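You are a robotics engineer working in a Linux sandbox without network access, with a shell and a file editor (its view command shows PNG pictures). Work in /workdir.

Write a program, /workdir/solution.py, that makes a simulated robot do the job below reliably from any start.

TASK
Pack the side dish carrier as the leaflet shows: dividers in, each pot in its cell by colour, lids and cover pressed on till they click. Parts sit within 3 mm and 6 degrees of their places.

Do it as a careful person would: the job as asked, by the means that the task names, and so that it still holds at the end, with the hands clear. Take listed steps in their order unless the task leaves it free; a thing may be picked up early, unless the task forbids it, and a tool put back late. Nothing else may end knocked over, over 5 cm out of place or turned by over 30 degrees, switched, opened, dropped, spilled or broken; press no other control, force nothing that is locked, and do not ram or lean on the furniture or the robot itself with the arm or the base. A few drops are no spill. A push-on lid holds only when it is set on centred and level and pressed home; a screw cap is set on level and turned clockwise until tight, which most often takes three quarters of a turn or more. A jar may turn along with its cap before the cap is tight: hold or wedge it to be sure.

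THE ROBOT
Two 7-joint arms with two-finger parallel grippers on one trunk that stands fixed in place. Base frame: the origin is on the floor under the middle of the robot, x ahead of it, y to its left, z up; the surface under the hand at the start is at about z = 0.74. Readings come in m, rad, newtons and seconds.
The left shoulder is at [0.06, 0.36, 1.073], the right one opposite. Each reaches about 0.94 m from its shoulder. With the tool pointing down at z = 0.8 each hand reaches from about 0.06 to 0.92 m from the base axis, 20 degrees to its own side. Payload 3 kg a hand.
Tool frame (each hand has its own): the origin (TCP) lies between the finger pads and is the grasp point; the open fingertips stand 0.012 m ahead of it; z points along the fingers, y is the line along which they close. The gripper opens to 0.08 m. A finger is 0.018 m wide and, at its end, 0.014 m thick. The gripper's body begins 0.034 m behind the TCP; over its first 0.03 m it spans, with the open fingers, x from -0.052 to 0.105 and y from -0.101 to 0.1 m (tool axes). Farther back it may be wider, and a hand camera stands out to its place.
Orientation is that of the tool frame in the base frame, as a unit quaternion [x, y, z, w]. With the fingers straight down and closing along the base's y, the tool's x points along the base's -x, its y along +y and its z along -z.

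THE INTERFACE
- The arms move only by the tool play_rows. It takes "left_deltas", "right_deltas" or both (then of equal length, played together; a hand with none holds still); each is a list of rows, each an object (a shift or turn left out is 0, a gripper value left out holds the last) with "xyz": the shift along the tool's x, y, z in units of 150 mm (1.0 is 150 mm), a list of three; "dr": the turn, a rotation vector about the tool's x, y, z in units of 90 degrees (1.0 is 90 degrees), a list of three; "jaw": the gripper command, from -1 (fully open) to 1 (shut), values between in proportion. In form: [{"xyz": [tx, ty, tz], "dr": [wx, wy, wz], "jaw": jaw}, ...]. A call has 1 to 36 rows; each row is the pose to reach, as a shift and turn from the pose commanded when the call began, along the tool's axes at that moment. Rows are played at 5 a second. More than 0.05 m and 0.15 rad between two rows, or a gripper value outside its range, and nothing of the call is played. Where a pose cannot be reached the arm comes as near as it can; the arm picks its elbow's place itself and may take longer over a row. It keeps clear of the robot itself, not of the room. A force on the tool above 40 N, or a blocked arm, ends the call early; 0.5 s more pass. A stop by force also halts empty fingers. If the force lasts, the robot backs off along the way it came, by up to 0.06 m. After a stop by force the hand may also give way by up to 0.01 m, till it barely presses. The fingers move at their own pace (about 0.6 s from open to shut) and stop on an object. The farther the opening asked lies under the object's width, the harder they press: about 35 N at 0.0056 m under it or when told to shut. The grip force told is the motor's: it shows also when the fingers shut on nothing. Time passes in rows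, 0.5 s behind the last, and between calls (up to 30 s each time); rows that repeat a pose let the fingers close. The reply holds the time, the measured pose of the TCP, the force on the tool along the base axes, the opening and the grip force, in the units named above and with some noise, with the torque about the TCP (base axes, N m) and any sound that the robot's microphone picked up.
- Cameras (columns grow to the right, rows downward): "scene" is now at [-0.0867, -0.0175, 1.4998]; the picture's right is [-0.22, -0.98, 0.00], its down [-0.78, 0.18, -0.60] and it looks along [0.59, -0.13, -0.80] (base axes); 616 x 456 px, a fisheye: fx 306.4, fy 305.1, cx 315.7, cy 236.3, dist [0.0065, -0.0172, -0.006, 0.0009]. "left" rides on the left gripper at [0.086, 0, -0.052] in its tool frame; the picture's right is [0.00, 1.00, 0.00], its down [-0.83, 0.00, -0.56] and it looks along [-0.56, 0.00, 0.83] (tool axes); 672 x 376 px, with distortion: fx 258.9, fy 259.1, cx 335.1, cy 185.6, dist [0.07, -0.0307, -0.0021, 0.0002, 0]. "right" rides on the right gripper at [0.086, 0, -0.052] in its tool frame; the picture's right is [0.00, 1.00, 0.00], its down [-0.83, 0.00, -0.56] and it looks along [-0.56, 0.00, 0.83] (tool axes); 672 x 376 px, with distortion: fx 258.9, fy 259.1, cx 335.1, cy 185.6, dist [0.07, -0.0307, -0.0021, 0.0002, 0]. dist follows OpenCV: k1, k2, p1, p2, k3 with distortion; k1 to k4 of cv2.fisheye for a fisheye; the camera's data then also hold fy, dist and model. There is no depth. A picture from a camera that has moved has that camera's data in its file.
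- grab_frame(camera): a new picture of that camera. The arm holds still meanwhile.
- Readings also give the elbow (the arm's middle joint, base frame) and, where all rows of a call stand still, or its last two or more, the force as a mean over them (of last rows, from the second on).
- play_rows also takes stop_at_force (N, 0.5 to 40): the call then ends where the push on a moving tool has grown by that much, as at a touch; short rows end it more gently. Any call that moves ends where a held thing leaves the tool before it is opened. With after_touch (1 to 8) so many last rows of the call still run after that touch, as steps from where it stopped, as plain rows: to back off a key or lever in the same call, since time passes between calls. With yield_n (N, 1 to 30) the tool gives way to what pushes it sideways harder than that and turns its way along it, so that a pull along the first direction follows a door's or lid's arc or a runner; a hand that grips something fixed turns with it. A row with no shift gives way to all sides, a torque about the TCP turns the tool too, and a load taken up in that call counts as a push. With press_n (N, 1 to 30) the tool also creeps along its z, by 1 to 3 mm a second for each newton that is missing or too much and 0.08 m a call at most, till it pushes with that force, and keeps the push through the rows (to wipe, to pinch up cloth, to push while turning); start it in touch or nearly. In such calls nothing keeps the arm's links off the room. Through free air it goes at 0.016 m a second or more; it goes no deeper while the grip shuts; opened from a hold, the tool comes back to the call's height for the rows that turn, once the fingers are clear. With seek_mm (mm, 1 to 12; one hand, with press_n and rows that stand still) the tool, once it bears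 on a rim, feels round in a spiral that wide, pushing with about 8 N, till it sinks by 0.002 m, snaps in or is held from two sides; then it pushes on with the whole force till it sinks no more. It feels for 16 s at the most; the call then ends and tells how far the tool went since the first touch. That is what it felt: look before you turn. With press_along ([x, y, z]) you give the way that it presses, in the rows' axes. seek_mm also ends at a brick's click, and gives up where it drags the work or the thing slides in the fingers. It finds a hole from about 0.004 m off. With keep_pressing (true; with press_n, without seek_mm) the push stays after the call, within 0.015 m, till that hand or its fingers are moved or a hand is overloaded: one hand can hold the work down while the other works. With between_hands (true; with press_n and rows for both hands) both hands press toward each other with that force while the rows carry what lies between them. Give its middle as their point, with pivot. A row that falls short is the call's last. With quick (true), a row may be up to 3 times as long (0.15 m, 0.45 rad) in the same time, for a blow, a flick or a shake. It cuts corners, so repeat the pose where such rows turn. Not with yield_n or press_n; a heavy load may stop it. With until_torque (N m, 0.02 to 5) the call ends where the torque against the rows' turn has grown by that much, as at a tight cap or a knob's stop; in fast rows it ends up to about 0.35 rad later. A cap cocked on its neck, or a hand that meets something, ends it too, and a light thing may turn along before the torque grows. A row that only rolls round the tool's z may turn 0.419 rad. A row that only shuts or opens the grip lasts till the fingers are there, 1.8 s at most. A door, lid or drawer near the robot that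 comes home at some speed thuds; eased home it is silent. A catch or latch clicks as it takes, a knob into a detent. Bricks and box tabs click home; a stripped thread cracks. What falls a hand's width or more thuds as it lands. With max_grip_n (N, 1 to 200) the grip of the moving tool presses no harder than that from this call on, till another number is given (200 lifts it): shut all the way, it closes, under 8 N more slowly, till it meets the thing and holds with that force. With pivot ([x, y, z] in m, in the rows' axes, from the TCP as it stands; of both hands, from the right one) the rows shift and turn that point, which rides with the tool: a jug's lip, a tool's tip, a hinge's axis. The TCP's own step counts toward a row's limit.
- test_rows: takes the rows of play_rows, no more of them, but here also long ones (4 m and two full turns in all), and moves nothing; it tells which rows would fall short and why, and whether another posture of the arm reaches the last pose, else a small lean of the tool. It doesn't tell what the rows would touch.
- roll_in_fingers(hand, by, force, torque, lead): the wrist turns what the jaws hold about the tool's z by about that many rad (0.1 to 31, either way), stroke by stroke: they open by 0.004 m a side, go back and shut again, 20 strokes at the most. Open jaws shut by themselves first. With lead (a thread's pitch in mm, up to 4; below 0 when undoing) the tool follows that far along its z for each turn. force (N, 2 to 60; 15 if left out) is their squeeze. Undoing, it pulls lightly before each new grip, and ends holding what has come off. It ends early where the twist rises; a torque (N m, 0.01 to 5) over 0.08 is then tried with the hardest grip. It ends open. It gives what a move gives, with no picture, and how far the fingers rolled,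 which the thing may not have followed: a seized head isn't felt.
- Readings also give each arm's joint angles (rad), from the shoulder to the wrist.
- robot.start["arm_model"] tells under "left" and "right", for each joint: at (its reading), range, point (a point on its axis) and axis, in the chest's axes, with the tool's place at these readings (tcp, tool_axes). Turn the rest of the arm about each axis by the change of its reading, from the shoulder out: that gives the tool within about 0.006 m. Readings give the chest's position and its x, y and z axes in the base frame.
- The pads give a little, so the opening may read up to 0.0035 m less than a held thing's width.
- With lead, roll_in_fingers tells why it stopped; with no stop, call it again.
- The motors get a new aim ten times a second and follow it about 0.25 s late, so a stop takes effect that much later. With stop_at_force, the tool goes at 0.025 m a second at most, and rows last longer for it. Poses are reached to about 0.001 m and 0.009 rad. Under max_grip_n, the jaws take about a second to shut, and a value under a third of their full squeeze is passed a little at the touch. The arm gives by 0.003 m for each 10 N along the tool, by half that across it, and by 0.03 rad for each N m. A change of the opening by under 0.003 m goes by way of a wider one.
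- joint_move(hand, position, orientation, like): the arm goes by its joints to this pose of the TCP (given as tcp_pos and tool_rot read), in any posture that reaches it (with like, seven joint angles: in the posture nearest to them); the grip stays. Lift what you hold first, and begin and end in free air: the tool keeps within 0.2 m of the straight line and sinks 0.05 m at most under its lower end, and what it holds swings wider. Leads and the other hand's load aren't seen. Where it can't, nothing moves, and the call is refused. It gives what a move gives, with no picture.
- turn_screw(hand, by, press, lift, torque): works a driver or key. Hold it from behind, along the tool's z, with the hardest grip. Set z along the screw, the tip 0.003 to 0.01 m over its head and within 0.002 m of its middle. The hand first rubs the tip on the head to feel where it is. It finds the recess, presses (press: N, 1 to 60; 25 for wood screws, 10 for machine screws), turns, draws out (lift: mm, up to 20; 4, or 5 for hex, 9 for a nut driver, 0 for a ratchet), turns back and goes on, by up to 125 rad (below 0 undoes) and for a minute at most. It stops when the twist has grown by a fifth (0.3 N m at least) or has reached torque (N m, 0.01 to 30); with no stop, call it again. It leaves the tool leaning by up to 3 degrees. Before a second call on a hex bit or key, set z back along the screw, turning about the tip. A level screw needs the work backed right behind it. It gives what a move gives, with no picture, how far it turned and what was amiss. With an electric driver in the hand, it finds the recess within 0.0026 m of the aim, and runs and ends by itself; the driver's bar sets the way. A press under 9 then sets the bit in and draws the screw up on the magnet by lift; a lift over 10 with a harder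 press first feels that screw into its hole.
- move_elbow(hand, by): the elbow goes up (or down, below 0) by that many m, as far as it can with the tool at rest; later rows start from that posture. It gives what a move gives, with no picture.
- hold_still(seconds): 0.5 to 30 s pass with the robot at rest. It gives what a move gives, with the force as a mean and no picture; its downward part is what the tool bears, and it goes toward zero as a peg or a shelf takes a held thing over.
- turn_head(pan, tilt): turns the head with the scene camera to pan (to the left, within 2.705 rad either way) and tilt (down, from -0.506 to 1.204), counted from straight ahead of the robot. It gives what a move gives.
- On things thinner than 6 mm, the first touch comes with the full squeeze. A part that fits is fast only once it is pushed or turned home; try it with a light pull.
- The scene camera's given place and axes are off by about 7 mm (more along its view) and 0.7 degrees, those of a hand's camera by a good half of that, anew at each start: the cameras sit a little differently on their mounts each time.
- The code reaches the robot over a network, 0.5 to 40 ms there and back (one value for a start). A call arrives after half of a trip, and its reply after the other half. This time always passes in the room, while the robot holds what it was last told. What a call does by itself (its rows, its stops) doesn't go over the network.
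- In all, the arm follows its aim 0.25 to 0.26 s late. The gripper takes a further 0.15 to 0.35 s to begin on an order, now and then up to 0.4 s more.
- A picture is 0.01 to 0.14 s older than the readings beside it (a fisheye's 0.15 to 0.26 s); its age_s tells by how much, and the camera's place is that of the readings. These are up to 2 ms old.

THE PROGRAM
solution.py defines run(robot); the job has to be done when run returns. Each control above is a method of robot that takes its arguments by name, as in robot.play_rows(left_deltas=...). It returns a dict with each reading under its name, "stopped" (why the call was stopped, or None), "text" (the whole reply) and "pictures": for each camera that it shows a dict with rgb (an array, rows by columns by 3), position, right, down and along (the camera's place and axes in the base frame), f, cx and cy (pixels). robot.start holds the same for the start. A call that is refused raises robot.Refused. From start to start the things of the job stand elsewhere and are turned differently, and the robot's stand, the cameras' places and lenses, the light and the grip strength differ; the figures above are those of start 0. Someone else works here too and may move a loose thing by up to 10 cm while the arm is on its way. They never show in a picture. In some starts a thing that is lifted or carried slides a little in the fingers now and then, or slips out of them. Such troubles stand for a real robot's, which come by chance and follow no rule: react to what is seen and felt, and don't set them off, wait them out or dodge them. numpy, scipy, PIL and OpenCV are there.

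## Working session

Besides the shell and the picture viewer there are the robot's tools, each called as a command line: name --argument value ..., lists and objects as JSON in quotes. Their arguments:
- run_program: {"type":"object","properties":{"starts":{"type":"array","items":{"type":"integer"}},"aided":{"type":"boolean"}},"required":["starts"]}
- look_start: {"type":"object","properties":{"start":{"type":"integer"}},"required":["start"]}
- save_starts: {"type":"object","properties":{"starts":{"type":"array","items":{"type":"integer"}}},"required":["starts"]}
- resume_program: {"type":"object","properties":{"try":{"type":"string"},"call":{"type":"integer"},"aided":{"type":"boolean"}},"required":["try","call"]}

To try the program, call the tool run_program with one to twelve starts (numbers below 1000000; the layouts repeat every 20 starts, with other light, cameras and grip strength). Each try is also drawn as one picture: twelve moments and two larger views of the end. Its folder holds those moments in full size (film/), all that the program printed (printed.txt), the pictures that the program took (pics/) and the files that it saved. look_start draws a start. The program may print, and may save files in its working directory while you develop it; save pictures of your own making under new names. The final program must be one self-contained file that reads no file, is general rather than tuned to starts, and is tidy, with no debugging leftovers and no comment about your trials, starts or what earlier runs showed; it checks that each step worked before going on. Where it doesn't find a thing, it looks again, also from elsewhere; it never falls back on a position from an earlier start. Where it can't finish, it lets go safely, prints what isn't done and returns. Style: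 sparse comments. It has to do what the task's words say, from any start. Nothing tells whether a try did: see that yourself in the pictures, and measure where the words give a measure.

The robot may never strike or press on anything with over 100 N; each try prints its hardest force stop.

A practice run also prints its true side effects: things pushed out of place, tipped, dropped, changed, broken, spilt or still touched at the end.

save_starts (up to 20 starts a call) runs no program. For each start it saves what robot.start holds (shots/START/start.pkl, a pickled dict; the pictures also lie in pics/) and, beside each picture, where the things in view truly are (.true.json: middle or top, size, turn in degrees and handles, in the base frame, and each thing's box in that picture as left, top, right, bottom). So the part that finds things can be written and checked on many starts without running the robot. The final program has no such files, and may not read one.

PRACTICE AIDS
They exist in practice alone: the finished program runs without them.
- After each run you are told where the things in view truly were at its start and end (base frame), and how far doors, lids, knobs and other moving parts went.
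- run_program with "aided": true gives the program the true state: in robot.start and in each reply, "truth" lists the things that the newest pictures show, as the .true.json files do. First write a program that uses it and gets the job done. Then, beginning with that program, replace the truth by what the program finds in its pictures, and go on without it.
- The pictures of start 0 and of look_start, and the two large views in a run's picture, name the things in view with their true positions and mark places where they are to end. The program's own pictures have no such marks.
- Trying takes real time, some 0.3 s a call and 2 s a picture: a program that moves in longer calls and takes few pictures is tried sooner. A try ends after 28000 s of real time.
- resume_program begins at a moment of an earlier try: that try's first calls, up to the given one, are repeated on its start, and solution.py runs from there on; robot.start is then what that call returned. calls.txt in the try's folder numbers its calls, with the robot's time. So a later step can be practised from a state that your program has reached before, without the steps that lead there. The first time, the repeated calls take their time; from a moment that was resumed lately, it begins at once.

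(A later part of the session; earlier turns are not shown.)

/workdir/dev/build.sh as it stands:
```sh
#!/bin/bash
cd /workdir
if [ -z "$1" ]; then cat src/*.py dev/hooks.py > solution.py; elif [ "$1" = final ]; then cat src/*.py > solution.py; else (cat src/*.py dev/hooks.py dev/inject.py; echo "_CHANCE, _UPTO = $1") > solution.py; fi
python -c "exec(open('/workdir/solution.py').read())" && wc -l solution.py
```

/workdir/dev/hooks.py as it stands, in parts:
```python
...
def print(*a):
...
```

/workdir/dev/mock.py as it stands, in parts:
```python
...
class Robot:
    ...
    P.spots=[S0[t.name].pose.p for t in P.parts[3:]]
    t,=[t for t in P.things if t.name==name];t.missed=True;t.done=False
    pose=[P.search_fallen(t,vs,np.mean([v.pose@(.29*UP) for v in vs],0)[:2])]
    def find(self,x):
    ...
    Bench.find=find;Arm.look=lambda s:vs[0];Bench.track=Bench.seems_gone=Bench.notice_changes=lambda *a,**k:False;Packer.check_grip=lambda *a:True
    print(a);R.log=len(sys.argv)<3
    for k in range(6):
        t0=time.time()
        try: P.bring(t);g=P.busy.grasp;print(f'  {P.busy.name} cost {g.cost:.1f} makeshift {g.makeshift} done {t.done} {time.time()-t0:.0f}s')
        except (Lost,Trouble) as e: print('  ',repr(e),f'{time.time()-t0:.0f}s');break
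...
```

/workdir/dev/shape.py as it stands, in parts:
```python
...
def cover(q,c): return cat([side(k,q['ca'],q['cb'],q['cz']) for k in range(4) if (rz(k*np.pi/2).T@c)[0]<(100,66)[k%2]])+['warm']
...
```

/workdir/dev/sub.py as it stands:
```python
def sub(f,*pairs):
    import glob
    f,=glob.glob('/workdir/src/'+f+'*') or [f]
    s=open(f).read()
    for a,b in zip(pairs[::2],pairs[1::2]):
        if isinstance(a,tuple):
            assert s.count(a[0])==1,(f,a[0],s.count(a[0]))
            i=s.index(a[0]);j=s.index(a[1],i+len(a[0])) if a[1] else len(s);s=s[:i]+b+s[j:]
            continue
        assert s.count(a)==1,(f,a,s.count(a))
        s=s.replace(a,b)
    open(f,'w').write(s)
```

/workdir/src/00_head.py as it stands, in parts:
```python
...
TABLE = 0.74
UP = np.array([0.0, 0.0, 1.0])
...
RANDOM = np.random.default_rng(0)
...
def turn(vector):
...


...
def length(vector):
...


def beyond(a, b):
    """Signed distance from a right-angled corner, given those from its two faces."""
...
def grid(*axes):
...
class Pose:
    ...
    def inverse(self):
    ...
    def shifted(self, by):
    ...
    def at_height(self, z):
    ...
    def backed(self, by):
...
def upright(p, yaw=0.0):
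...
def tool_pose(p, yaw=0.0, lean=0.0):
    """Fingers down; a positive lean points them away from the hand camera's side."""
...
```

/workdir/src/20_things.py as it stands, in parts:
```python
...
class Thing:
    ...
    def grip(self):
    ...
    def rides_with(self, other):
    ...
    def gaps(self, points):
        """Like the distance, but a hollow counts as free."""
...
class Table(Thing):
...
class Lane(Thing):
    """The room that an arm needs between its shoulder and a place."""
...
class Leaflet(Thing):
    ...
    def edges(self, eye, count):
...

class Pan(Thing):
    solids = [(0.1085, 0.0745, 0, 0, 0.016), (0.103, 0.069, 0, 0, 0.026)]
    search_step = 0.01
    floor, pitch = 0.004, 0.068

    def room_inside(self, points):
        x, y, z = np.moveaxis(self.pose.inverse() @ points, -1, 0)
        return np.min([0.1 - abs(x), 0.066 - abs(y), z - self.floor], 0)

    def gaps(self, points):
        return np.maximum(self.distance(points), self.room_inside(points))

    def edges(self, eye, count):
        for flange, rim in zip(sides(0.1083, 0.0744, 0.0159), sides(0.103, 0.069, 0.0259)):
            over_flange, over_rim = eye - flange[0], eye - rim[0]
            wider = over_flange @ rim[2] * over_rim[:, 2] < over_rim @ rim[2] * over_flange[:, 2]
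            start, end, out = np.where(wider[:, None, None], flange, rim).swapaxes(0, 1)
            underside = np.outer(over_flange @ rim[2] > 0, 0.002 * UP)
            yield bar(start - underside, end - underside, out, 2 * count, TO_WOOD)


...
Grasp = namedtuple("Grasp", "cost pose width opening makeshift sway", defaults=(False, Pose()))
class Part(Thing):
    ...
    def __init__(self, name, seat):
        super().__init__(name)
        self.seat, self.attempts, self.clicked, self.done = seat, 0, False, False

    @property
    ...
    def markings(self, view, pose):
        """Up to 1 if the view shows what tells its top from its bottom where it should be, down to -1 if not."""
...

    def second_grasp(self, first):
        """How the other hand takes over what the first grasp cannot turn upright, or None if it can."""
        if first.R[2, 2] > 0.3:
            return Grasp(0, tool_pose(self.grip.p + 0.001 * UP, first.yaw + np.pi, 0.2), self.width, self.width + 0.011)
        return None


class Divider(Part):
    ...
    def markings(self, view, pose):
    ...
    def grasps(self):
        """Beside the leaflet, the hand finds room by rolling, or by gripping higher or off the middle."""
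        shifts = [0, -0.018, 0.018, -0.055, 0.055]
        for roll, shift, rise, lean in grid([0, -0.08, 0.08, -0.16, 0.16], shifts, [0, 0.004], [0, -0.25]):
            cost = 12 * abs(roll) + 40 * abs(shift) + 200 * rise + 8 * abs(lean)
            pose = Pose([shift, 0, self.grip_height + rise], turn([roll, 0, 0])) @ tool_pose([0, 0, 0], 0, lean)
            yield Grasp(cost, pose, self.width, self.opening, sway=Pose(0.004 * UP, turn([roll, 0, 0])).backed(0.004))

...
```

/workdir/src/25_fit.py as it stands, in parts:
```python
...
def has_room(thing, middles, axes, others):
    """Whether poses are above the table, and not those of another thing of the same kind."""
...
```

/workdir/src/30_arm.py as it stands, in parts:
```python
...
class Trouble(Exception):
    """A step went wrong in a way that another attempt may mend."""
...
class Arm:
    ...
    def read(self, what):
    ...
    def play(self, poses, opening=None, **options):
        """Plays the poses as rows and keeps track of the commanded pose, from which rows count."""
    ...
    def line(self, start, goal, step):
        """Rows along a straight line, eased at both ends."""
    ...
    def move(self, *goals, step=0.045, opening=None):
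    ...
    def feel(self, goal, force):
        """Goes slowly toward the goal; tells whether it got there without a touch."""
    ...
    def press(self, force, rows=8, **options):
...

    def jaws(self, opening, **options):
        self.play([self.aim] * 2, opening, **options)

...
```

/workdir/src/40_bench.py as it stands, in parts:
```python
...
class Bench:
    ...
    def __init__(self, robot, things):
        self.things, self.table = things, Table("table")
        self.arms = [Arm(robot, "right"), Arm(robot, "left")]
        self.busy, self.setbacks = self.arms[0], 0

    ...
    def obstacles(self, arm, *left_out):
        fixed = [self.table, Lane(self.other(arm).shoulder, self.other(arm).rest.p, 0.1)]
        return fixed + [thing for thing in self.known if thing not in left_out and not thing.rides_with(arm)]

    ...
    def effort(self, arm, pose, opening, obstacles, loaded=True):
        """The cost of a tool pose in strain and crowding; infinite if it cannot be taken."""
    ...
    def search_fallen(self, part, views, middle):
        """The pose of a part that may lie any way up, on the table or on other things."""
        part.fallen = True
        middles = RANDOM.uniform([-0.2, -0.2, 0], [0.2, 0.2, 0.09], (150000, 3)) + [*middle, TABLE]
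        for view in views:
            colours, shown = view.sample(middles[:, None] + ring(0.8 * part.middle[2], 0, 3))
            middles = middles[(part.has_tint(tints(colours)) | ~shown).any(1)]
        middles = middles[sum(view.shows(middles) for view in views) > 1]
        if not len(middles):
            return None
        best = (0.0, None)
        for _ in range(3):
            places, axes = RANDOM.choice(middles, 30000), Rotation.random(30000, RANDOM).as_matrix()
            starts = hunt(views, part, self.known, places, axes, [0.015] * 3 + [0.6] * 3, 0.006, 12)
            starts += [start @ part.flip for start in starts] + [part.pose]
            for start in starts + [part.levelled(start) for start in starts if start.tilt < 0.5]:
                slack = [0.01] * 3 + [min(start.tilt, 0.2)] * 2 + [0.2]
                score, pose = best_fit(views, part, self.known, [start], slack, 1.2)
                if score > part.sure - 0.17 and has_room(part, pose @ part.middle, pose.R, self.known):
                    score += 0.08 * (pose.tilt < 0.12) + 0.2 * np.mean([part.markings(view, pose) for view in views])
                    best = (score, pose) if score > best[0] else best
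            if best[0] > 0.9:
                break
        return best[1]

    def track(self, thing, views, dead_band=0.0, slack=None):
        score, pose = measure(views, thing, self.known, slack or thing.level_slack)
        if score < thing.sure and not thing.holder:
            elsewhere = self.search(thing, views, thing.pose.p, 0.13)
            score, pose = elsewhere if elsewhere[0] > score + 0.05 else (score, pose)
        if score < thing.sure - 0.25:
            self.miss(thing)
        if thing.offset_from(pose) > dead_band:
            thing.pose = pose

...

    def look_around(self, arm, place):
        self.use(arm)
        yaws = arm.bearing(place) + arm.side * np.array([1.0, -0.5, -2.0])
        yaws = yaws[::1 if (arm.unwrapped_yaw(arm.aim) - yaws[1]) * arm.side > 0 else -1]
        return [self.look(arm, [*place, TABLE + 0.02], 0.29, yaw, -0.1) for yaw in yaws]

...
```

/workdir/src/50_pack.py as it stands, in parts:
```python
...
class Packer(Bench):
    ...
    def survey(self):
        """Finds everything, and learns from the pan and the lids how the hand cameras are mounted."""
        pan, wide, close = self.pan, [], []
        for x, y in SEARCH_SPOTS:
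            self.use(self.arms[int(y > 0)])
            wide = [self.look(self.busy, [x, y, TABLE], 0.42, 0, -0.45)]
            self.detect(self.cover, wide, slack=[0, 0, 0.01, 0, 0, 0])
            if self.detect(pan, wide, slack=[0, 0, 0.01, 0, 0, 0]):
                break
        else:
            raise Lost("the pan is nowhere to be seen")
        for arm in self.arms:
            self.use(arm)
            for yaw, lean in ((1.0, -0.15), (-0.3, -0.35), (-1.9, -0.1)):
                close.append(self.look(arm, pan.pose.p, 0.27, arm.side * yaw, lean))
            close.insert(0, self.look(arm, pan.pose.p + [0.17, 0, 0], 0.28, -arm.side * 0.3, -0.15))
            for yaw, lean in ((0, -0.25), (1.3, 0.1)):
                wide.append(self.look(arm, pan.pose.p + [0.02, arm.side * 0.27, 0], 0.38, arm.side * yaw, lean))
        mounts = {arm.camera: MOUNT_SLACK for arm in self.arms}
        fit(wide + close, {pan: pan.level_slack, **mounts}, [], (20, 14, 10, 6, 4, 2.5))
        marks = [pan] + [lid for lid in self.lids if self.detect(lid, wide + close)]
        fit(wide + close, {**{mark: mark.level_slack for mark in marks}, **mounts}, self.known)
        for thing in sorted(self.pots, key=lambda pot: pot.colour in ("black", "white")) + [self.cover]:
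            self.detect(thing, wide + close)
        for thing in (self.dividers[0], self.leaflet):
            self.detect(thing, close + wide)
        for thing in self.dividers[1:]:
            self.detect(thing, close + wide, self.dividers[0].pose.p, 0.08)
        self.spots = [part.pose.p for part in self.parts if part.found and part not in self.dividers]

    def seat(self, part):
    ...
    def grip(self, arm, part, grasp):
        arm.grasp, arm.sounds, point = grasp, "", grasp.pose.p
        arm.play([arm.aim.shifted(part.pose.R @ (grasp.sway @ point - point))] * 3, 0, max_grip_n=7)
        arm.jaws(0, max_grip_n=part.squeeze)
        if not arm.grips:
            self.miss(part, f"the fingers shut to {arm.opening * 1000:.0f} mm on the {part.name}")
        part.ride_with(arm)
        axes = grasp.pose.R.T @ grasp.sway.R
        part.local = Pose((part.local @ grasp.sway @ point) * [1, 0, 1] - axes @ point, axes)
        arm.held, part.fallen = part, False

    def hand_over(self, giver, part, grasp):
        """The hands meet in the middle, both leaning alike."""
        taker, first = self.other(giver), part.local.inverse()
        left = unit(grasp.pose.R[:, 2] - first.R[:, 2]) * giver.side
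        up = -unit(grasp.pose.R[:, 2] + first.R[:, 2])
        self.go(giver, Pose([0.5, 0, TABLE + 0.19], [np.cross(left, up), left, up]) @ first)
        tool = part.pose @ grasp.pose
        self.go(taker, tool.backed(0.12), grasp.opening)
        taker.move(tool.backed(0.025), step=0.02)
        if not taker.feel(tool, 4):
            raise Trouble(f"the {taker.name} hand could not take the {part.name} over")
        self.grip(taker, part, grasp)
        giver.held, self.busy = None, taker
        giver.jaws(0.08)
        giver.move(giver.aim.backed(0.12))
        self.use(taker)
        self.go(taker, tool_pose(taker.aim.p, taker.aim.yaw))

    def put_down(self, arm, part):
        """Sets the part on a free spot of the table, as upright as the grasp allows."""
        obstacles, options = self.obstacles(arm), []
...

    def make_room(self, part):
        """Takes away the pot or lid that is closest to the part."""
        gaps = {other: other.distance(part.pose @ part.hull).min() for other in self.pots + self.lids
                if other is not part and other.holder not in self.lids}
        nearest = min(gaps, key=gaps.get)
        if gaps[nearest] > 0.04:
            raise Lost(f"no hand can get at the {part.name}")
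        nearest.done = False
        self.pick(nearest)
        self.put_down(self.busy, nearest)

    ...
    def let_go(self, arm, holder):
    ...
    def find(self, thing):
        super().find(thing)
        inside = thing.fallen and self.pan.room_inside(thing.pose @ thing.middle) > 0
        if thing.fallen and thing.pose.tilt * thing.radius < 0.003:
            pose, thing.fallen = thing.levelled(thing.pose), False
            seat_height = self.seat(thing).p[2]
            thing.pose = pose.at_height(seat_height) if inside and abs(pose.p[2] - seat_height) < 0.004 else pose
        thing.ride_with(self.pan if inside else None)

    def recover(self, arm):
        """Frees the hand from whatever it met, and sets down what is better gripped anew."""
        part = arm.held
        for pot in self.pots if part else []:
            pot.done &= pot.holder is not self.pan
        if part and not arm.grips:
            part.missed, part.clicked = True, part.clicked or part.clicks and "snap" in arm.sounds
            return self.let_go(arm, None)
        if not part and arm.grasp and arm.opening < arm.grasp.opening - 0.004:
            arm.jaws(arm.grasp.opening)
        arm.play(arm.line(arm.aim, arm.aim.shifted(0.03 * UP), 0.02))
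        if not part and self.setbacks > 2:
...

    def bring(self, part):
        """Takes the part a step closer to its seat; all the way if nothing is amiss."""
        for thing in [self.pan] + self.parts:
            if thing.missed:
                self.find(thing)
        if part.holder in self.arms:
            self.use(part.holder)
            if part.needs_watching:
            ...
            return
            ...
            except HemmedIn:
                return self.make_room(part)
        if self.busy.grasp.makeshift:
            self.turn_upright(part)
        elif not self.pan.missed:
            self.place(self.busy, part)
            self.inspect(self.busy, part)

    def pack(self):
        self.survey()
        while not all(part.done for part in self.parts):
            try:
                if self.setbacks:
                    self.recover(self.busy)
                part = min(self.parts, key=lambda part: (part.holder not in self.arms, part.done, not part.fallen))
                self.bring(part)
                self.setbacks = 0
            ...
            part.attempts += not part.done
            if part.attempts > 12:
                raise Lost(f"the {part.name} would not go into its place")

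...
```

```bash
cd /workdir/dev && cp -r ../src ../dev/src_017 && cat > e15.py <<'E'
from sub import sub
sub('20',
'''class Pan(Thing):
''','''class Rack(Thing):
    solids = [(0.061, 0.043, 0, 0, 0.005)]

    def distance(self, points):
        x, y, z = abs(np.moveaxis(self.pose.inverse() @ points, -1, 0))
        posts = beyond(beyond(abs(x - 0.05) - 0.004, y - 0.037), z - 0.016)
        return np.minimum(super().distance(points), posts)


class Pan(Thing):
''',
'''        self.seat, self.attempts, self.clicked, self.done = seat, 0, False, False
''','''        self.seat, self.attempts = seat, 0
        self.astray, self.clicked, self.done = False, False, False
''',
('''        """Beside the leaflet, the hand finds room''','''    def second_grasp'''),
'''        """Rolled, high or off the middle, the hand finds room. A deep grip rights a leaning divider."""
        shifts = [0, -0.018, 0.018, -0.055, 0.055]
        options = grid([0, -0.08, 0.08, -0.16, 0.16], shifts, [0, 0.004], [0, -0.25])
        if self.fallen:
            shifts = np.linspace(-1, 1, 5) * (self.radius - 0.018)
            options = np.vstack([options, grid(np.linspace(-0.9, 0.9, 13), shifts, [-0.008], [0])])
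        for roll, shift, rise, lean in options:
            cost = 12 * abs(roll) + 40 * abs(shift) + 200 * abs(rise) + 8 * abs(lean)
            pose = Pose([shift, 0, self.grip_height + rise], turn([roll, 0, 0])) @ tool_pose([0, 0, 0], 0, lean)
            opening = max(self.opening, 0.008 + 0.027 * np.tan(abs(roll)))
            yield Grasp(cost, pose, self.width, opening, sway=Pose(0.004 * UP, turn([roll, 0, 0])).backed(0.004))

    def makeshift_grasps(self):
        """By its two long edges."""
        shifts = np.linspace(0.034, self.radius - 0.003, 4)
        for side, shift, lean, room in grid([-1, 1], shifts, [0, -0.3, 0.3], [0.006, 0.016]):
            face = Pose(self.middle + [shift, 0, 0], turn([side * np.pi / 2, 0, 0]))
            pose = (face @ tool_pose([0, 0, 0], np.pi, lean)).backed(0.013 + 0.01 * abs(lean))
            yield Grasp(10 + 20 * shift + 9 * abs(lean) - 100 * room, pose, self.height, self.height + room, True)

''')
sub('40',
'''        self.things, self.table = things, Table("table")
''','''        self.things, self.table, self.rack = things, Table("table"), Rack("rack")
''',
'[self.table, Lane(','[self.table, self.rack, Lane(',
'''                if score > part.sure - 0.17 and has_room(part, pose @ part.middle, pose.R, self.known):
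                    score += 0.08 * (pose.tilt < 0.12) + 0.2 * np.mean([part.markings(view, pose) for view in views])
''','''                if score > part.sure - 0.17 and self.could_be(part, pose):
                    score += 0.04 * ((pose.tilt < 0.12) + pose.R[2, 2])
                    score += 0.2 * np.mean([part.markings(view, pose) for view in views])
''',
'''    def track(self''','''    def could_be(self, part, pose):
        hull, others = pose @ part.hull, [thing for thing in self.known if not thing.missed]
        sunk = [(thing.gaps(hull) < -0.004).mean() for thing in others if not thing.rides_with(part)]
        return hull[:, 2].min() > TABLE - 0.005 and sum(sunk) < 0.2 and has_room(part, pose @ part.middle, pose.R, others)

    def track(self''',
'''    def look_around(self, arm, place):
        self.use(arm)
''','''    def look_around(self, arm, place):
        arm = self.other(arm) if isinstance(arm.held, Cover) else arm
        self.use(arm)
''')
sub('50',
'''        self.spots = [part.pose.p for part in self.parts if part.found and part not in self.dividers]
''','''        if all(divider.found for divider in self.dividers):
            poses = sorted((divider.pose for divider in self.dividers[1:]), key=lambda pose: length(pose.p - pan.pose.p))
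            self.dividers[1].pose, self.dividers[2].pose = poses
            self.rack.pose = Pose(np.mean([part.pose.p for part in self.dividers], 0), poses[0].R).at_height(TABLE)
        self.spots = [part.pose.p for part in self.parts if part.found and part not in self.dividers]
''',
'''        arm.play([arm.aim.shifted(part.pose.R @ (grasp.sway @ point - point))] * 3, 0, max_grip_n=7)
''','''        first_touch = 7 if grasp.width > 0.006 else part.squeeze
        arm.play([arm.aim.shifted(part.pose.R @ (grasp.sway @ point - point))] * 3, 0, max_grip_n=first_touch)
''',
'''        arm.held, part.fallen = part, False
''','''        arm.held, part.fallen, part.astray = part, False, False
''',
('''        if not taker.feel(tool, 4):''','''        self.go(taker, tool_pose'''),
'''        try:
            if not taker.feel(tool, 4):
                raise Trouble(f"the {taker.name} hand could not take the {part.name} over")
            self.grip(taker, part, grasp)
        finally:
            free = self.other(part.holder)
            free.held = None
            free.jaws(0.08)
            free.move(free.aim.backed(0.12))
            self.use(part.holder)
''',
'''    def make_room(self, part):
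''','''    def drag(self, part):
        """Slides a lying divider under the fingertips to where it can be gripped; tells whether there is a way."""
        def overlap(pose):
            return sum((thing.gaps(pose @ plate) < 0).sum() for thing in obstacles[1:])

        def crowding(pose):
            tools = [pose @ tool_pose([x * part.radius, 0, 0.015], np.pi * (x > 0)) for x in (-0.9, -0.55, 0.55, 0.9)]
            return np.mean([min(30, *(self.effort(hand, tool, 0.05, obstacles) for hand in self.arms)) for tool in tools])

        arm, obstacles, middle, options = self.busy, self.obstacles(self.busy, part), part.pose @ part.middle, []
        start = upright(middle, np.arctan2(*part.pose.R[1::-1, 0])).at_height((part.pose @ part.hull)[:, 2].min())
        plate = grid(np.linspace(-1, 1, 21) * (part.radius - 0.003), [-0.014, 0, 0.014], [0.003])
        for along, across, swing in grid(np.linspace(-0.2, 0.2, 17), np.linspace(-0.06, 0.06, 9), [0, -0.4, 0.4]):
            way = [start @ upright([s * along, s * across, 0], s * s * swing) for s in np.linspace(0, 1, 9)]
            allowed = overlap(start)
            if all(overlap(pose) <= allowed for pose in way[::-1]) and (cost := crowding(way[-1])) < 28:
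                for yaw in (-np.pi / 2, np.pi / 2):
                    tools = [pose @ tool_pose(middle - start.p + 0.016 * UP, yaw) for pose in way]
                    strain = np.mean([self.effort(arm, tool, 0.04, obstacles) for tool in tools[::2]])
                    options.append((cost + 40 * np.hypot(along, across) + 3 * abs(swing) + 0.2 * strain, tools))
        cost, tools = min(options, key=lambda option: option[0], default=(np.inf, None))
        if cost < np.inf:
            part.missed = self.pan.missed = True
            self.go(arm, tools[0].shifted(0.025 * UP), 0.04)
            arm.slide(tools)
        return cost < np.inf

    def make_room(self, part):
''',
'''        for pot in self.pots if part else []:
            pot.done &= pot.holder is not self.pan
        if part and not arm.grips:
            part.missed, part.clicked = True, part.clicked or part.clicks and "snap" in arm.sounds
            return self.let_go(arm, None)
''','''        if part:
            part.clicked |= part.clicks and "snap" in arm.sounds
            for other in self.pots + self.lids:
                other.done &= other.holder is not self.pan or self.cover.clicked
        if part and not arm.grips:
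            part.missed = True
            return self.let_go(arm, None)
''',
'''        inside = thing.fallen and self.pan.room_inside(thing.pose @ thing.middle) > 0
''','''        inside = thing.fallen and self.pan.room_inside(thing.pose @ thing.middle) > 0
        thing.astray = thing.fallen
''',
'''        for thing in [self.pan] + self.parts:
            if thing.missed:
                self.find(thing)
        if part.holder in self.arms:
''','''        if part.holder in self.arms:
''',
'''                return self.make_room(part)
''','''                if not (part in self.dividers and part.fallen and self.drag(part)):
                    self.make_room(part)
                return
''',
'''        elif not self.pan.missed:
''','''        elif part not in self.dividers and not all(other.done for other in self.parts[:self.parts.index(part)]):
            self.put_down(self.busy, part)
        elif not self.pan.missed:
''',
'''        self.survey()
        while''','''        self.survey()
        part = self.parts[0]
        while''',
'''                part = min(self.parts, key=lambda part: (part.holder not in self.arms, part.done, not part.fallen))
''','''                for thing in [self.pan] + self.parts:
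                    if thing.missed and thing.holder not in self.arms:
                        self.find(thing)
                part = min(self.parts, key=lambda part: (part.holder not in self.arms, part.done, not part.astray))
''',
'if part.attempts > 12:','if max(part.attempts, self.setbacks) > 12:')
sub('30',
'''    def jaws(self''','''    def slide(self, way):
        """Presses on what lies under the first pose and takes it along the way."""
        self.feel(way[0].at_height(TABLE + 0.008), 3)
        self.press(12)
        way = [pose.at_height(self.aim.p[2]) for pose in way]
        self.play([pose for start, end in zip(way, way[1:]) for pose in self.line(start, end, 0.03)], press_n=12)
        self.move(self.aim.shifted(0.03 * UP), step=0.02)

    def jaws(self''')
E
python e15.py && python - <<'E'
s=open('mock.py').read()
s=s.replace("    t,=[t for t","    D=[S0[d.name].pose for d in P.dividers];P.rack.pose=Pose(np.mean([d.p for d in D],0),D[0].R).at_height(TABLE)\n    t,=[t for t")
s=s.replace("try: P.bring(t);g=P.busy.grasp;","try: [P.find(x) for x in P.things if x.missed and x.holder not in P.arms];P.bring(t);g=P.busy.grasp or Grasp(0,0,0,0);")
s=s.replace("    print(a);","    def slide(s,way):\n        d=way[0].inverse()@way[-1];print('   slide',d.p*1000,round(d.yaw,2));pose.append(way[-1]@way[0].inverse()@t.pose)\n    Arm.slide=slide\n    print(a);")
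s=s.replace("makeshift {g.makeshift}","makeshift {g.makeshift} {g.pose and (g.pose.p*1000)} open {g.opening:.3f}")
open('mock.py','w').write(s)
E
python mock.py 017s8:21:left_short_divider 013s3:15:long_divider 013s8:15:long_divider 013s2:15:long_divider 013s5:15:long_divider
```

```text
017s8:21:left_short_divider
   slide [ -0. -75.   0.] 0.0
  right cost 0.0 makeshift False 0 open 0.000 done False 1s
  left cost 0.0 makeshift False [-37.   0.  32.] open 0.040 done False 0s
  left cost 0.0 makeshift False [-37.   0.  32.] open 0.040 done True 0s
013s3:15:long_divider
  left cost 0.0 makeshift False [ 6.5  0.  32. ] open 0.040 done False 0s
  left cost 0.0 makeshift False [ 6.5  0.  32. ] open 0.040 done True 0s
013s8:15:long_divider
  right cost 2.7 makeshift False [ 0.  0. 36.] open 0.013 done False 0s
  right cost 2.7 makeshift False [ 0.  0. 36.] open 0.013 done True 0s
013s2:15:long_divider
   slide [15. -0.  0.] 0.4
  right cost 0.0 makeshift False 0 open 0.000 done False 1s
   slide [0. 0. 0.] 0.0
  right cost 0.0 makeshift False 0 open 0.000 done False 1s
   slide [0. 0. 0.] 0.0
  right cost 0.0 makeshift False 0 open 0.000 done False 1s
   slide [0. 0. 0.] -0.0
  right cost 0.0 makeshift False 0 open 0.000 done False 1s
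   slide [0. 0. 0.] -0.0
  right cost 0.0 makeshift False 0 open 0.000 done False 1s
   slide [0. 0. 0.] -0.0
  right cost 0.0 makeshift False 0 open 0.000 done False 1s
013s5:15:long_divider
  right cost 0.0 makeshift False [ 0.  0. 32.] open 0.013 done False 1s
  right cost 0.0 makeshift False [ 0.  0. 32.] open 0.013 done True 0s
```

```bash
cd /workdir/dev && cat > e16.py <<'E'
from sub import sub
sub('20',
('''        for side, shift, lean, room in grid''','''    def second_grasp'''),
'''        for side, roll, shift, lean, room in grid([-1, 1], [0, -0.25, 0.25], shifts, [0, -0.3, 0.3], [0.006, 0.016]):
            cost = 10 + 12 * abs(roll) + 20 * shift + 9 * abs(lean) - 100 * room
            face = Pose(self.middle + [shift, 0, 0], turn([side * np.pi / 2 + roll, 0, 0]))
            pose = (face @ tool_pose([0, 0, 0], np.pi, lean)).backed(0.013 + 0.01 * abs(lean) - 0.017 * abs(roll))
            yield Grasp(cost, pose, self.height, self.height + room, True)

''')
sub('30',
('FINGER_SKIN = ','HAND_SKIN = '),
'''FINGER_SKIN = np.vstack([grid([-0.009, 0.009], np.linspace(0, 0.014, 6), [0.012]),
                         grid(np.linspace(-0.006, 0.006, 5), [0.014], [0.012]),
                         np.linspace([0, 0.014, 0.012], [0, 0.017, 0], 5),
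                         np.linspace([0, 0.017, 0], [0, 0.028, -0.025], 8)])
''')
sub('50','options.append((cost + 40 * np.hypot(along, across) + 3 * abs(swing) + 0.2 * strain, tools))',
'options.append((cost + 40 * np.hypot(along, across) + 3 * abs(swing) + 0.2 * strain + RANDOM.uniform(0, part.attempts), tools))')
E
python e16.py; python mock.py 017s8:21:left_short_divider 013s3:15:long_divider 013s8:15:long_divider 013s2:15:long_divider 013s5:15:long_divider 015s5:72:white_pot 014s2:116:Lblack; python t15.py 017s2:69:white_pot 017s2:78:white_pot 017s2:84:white_pot 017s2:109:white_pot 017s5:102:white_pot 017s2:53:blue_pot 017s5:97:Lwhite 017s8:60:Lgreen 017s8:99:cover 017s3:88:cover 015s5:72:white_pot 013s8:28:left_short_divider 013s8:33:right_short_divider
```

```text
017s8:21:left_short_divider
   slide [ -0. -75.   0.] 0.0
  right cost 0.0 makeshift False 0 open 0.000 done False 1s
  left cost 0.0 makeshift False [-37.   0.  32.] open 0.040 done False 0s
  left cost 0.0 makeshift False [-37.   0.  32.] open 0.040 done True 0s
013s3:15:long_divider
  left cost 0.0 makeshift False [ 6.5  0.  32. ] open 0.040 done False 0s
  left cost 0.0 makeshift False [ 6.5  0.  32. ] open 0.040 done True 0s
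013s8:15:long_divider
  right cost 2.7 makeshift False [ 0.  0. 36.] open 0.013 done False 0s
  right cost 2.7 makeshift False [ 0.  0. 36.] open 0.013 done True 0s
013s2:15:long_divider
  right cost 0.0 makeshift False [-17.81   0.    32.  ] open 0.040 done False 0s
  right cost 0.0 makeshift False [-17.81   0.    32.  ] open 0.040 done True 0s
013s5:15:long_divider
  right cost 0.0 makeshift False [ 0.  0. 32.] open 0.013 done False 1s
  right cost 0.0 makeshift False [ 0.  0. 32.] open 0.013 done True 0s
015s5:72:white_pot
  right cost 2.0 makeshift False [ 0.   0.  49.9] open 0.080 done False 2s
  right cost 30.9 makeshift True [  0. -29.  23.] open 0.060 done False 1s
   released at tilt 90.0
  left cost 0.0 makeshift False [ 0.   0.  47.5] open 0.080 done False 2s
   released at tilt 0.0
  left cost 0.0 makeshift False [ 0.   0.  47.5] open 0.080 done False 1s
   released at tilt 0.0
  left cost 0.0 makeshift False [ 0.   0.  47.5] open 0.080 done False 1s
   released at tilt 0.0
  left cost 0.0 makeshift False [ 0.   0.  47.5] open 0.080 done False 1s
014s2:116:Lblack
  left cost 0.0 makeshift False [ 0.   0.  24.5] open 0.027 done False 4s
   released at tilt 0.0
  left cost 0.0 makeshift False [ 0.   0.  23.5] open 0.045 done True 0s
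017s2:69:white_pot tilt 0: None | None | e191.1 t148 s0.58 | 11s
017s2:78:white_pot tilt 0: None | None | None | 11s
017s2:84:white_pot tilt 0: e114.3 t25 s0.65 | e145.8 t77 s0.65 | e146.6 t80 s0.62 | 12s
017s2:109:white_pot tilt 0: None | None | e94.4 t174 s0.58 | 11s
017s5:102:white_pot tilt 0: e18.7 t135 s0.66 | e18.7 t135 s0.66 | e18.7 t135 s0.66 | 12s
017s2:53:blue_pot tilt 0: e0.8 t0 s0.92 | e0.8 t0 s0.92 | e0.8 t0 s0.92 | 4s
017s5:97:Lwhite tilt 0: None | None | None | 10s
017s8:60:Lgreen tilt 180: e0.6 t179 s0.92 | e0.3 t178 s0.94 | e0.5 t178 s0.95 | 3s
017s8:99:cover tilt None: e954.5 t16 s0.97 | e954.6 t16 s0.97 | e954.6 t16 s0.97 | 3s
017s3:88:cover tilt None: e939.4 t14 s0.94 | e939.5 t14 s0.94 | e939.5 t14 s0.94 | 3s
015s5:72:white_pot tilt 85: e1.0 t84 s0.97 | e1.0 t84 s0.96 | e1.0 t82 s0.96 | 3s
013s8:28:left_short_divider tilt 9: e32.3 t0 s0.92 | e32.2 t0 s0.92 | e32.2 t0 s0.93 | 2s
013s8:33:right_short_divider tilt 7: e0.8 t6 s0.93 | e0.8 t6 s0.92 | e0.8 t6 s0.93 | 2s
```

```bash
cd /workdir/dev && grep -h '^FALLEN.*True' ../runs/01[5-7]*/trace.txt | sed 's/FALLEN //; s/ True pics \[[^]]*\]//; s/ at \[[^]]*\]//; s/lid of the [a-z]* pot/lid/; s/ [0-9]*s$//; s/  */ /g' | sort | awk '{printf "%s; ", $0} END {print ""}'; grep -n "sub(" e16.py | head -3; grep -n "RANDOM.uniform(0, part.attempts)" ../src/50_pack.py | cut -c1-60
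```

```text
blue pot s 0.66 err[-1.4 -2.7 0.4] tilt 14/0; blue pot s 0.92 err[-0.3 -0.7 0. ] tilt 0/0; blue pot s 0.93 err[ 0.2 -0.3 0.1] tilt 1/0; blue pot s 0.96 err[ 0.1 -0.2 0.1] tilt 0/0; blue pot s 1.00 err[ 0. -0.5 -1.3] tilt 85/85; blue pot s 1.00 err[-0.5 -0.9 -0.7] tilt 85/85; cover s 0.95 ; cover s 0.97 ; green pot s 0.94 err[-0.4 0.2 -0. ] tilt 0/0; green pot s 0.95 err[ 0.1 -0.6 -0.1] tilt 0/0; left short divider s 1.00 err[-0. -0.3 0.8] tilt 89/90; lid s 0.75 err[-0.3 -0.3 0. ] tilt 150/149; lid s 0.79 err[-0.2 0.7 -0.3] tilt 1/0; lid s 0.83 err[-0.2 -0.1 0.4] tilt 149/149; lid s 0.86 err[0.4 0.7 0.5] tilt 15/17; lid s 0.87 err[ 0.3 -0.4 0.8] tilt 32/32; lid s 0.91 err[-0.3 0.2 1. ] tilt 179/180; lid s 0.96 err[ 0.6 -0.1 2.6] tilt 167/180; lid s 0.96 err[-0.6 0.2 1.1] tilt 179/180; lid s 0.98 err[-0.4 0.1 1.2] tilt 180/180; long divider s 0.58 ; long divider s 0.72 ; red pot s 0.97 err[ 0.4 -0.8 0.4] tilt 1/0; white pot s 0.60 err[1.7 0. 1.3] tilt 153/85; white pot s 0.62 err[ 158.5 -107.1 -12. ] tilt 154/0; white pot s 0.62 err[-100.7 -23.8 -10. ] tilt 151/0; white pot s 0.64 err[ 13.5 -216.7 -16.2] tilt 147/0; white pot s 0.65 err[ 158.7 -101.6 6.9] tilt 156/0; white pot s 0.66 err[ 1.7 -1.1 17.5] tilt 133/0; white pot s 0.67 err[ 0.9 3.4 10.1] tilt 170/0; white pot s 0.67 err[ 165.5 -118.3 -12.1] tilt 155/0; white pot s 0.67 err[7.8 1.4 9.5] tilt 104/0; white pot s 0.68 err[-106. -108.6 -23.5] tilt 142/0; white pot s 0.70 err[-1.3 2.3 7.1] tilt 120/85; white pot s 0.72 err[ -94.7 -207.2 -27.5] tilt 151/0; white pot s 0.75 err[ -0. -207.3 3.2] tilt 147/0; white pot s 0.75 err[ 162.7 -117.1 -12.4] tilt 176/0; white pot s 0.75 err[-110.6 -112.7 -25.8] tilt 148/0; white pot s 0.76 err[ 163.7 -120.4 -12.9] tilt 171/0; white pot s 0.79 err[ 12.7 -207. -5.9] tilt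 149/0; white pot s 0.81 err[-0.3 0.1 0.7] tilt 0/0; white pot s 0.83 err[ 0.1 0. -0.2] tilt 0/0; white pot s 0.84 err[-109.8 -28.6 -7.9] tilt 150/0; white pot s 0.91 err[0.8 0.2 0. ] tilt 83/85; white pot s 0.92 err[-0.8 0.5 0.1] tilt 84/85; white pot s 0.93 err[0.3 0.3 0.4] tilt 85/85; white pot s 0.95 err[0.1 0.7 1.1] tilt 87/85; white pot s 0.96 err[0.1 0.3 0.9] tilt 86/85; white pot s 0.97 err[-0.7 0.8 0.8] tilt 84/85; white pot s 0.97 err[0.4 0.1 0.9] tilt 84/85; yellow pot s 0.94 err[ 0.7 -0.4 0.3] tilt 1/0; yellow pot s 0.94 err[ 0.7 -1. 0.4] tilt 85/85; yellow pot s 0.97 err[ 0.8 -0.3 0.1] tilt 84/85; 
2:sub('20',
11:sub('30',
18:sub('50','options.append((cost + 40 * np.hypot(along, across) + 3 * abs(swing) + 0.2 * strain, tools))',
217:                    options.append((cost + 40 * np.hypot
```

```bash
cd /workdir/dev && cat > e17.py <<'E'
from sub import sub
sub('20','(0.008, 0.008, 0.008, 0, 0.023)','(0.008, 0.008, 0.008, 0.008, 0.023)','(0.04, 0.007, 0, 0, 0.084)','(0.04, 0.007, 0, 0.056, 0.084)')
sub('30','''        tips = [finger, finger * [1, -1, 1]]
''','''        tips = [finger, finger * [1, -1, 1], grid([0], np.linspace(-0.5, 0.5, 16) * opening, [0.005])]
''')
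sub('40','score > part.sure - 0.17 and','score > min(part.sure - 0.08, 0.68) and')
E
python e17.py; python mock.py 013s8:15:long_divider 017s8:21:left_short_divider; python t15.py 017s5:97:Lwhite 017s8:99:cover; ./build.sh "{'Divider': 1.0}, 3; _LATE = 0"
```

```text
013s8:15:long_divider
  right cost 12.1 makeshift False [81.5  0.  24. ] open 0.026 done False 0s
  right cost 12.1 makeshift False [81.5  0.  24. ] open 0.026 done True 0s
017s8:21:left_short_divider
   slide [  0. -75.   0.] -0.0
  right cost 0.0 makeshift False 0 open 0.000 done False 1s
  left cost 0.0 makeshift False [-37.   0.  32.] open 0.040 done False 0s
  left cost 0.0 makeshift False [-37.   0.  32.] open 0.040 done True 0s
017s5:97:Lwhite tilt 0: e0.7 t0 s0.78 | e0.7 t0 s0.78 | e0.7 t0 s0.78 | 12s
017s8:99:cover tilt None: e954.6 t16 s0.97 | e954.6 t16 s0.97 | e954.6 t16 s0.97 | 4s
1693 solution.py
```

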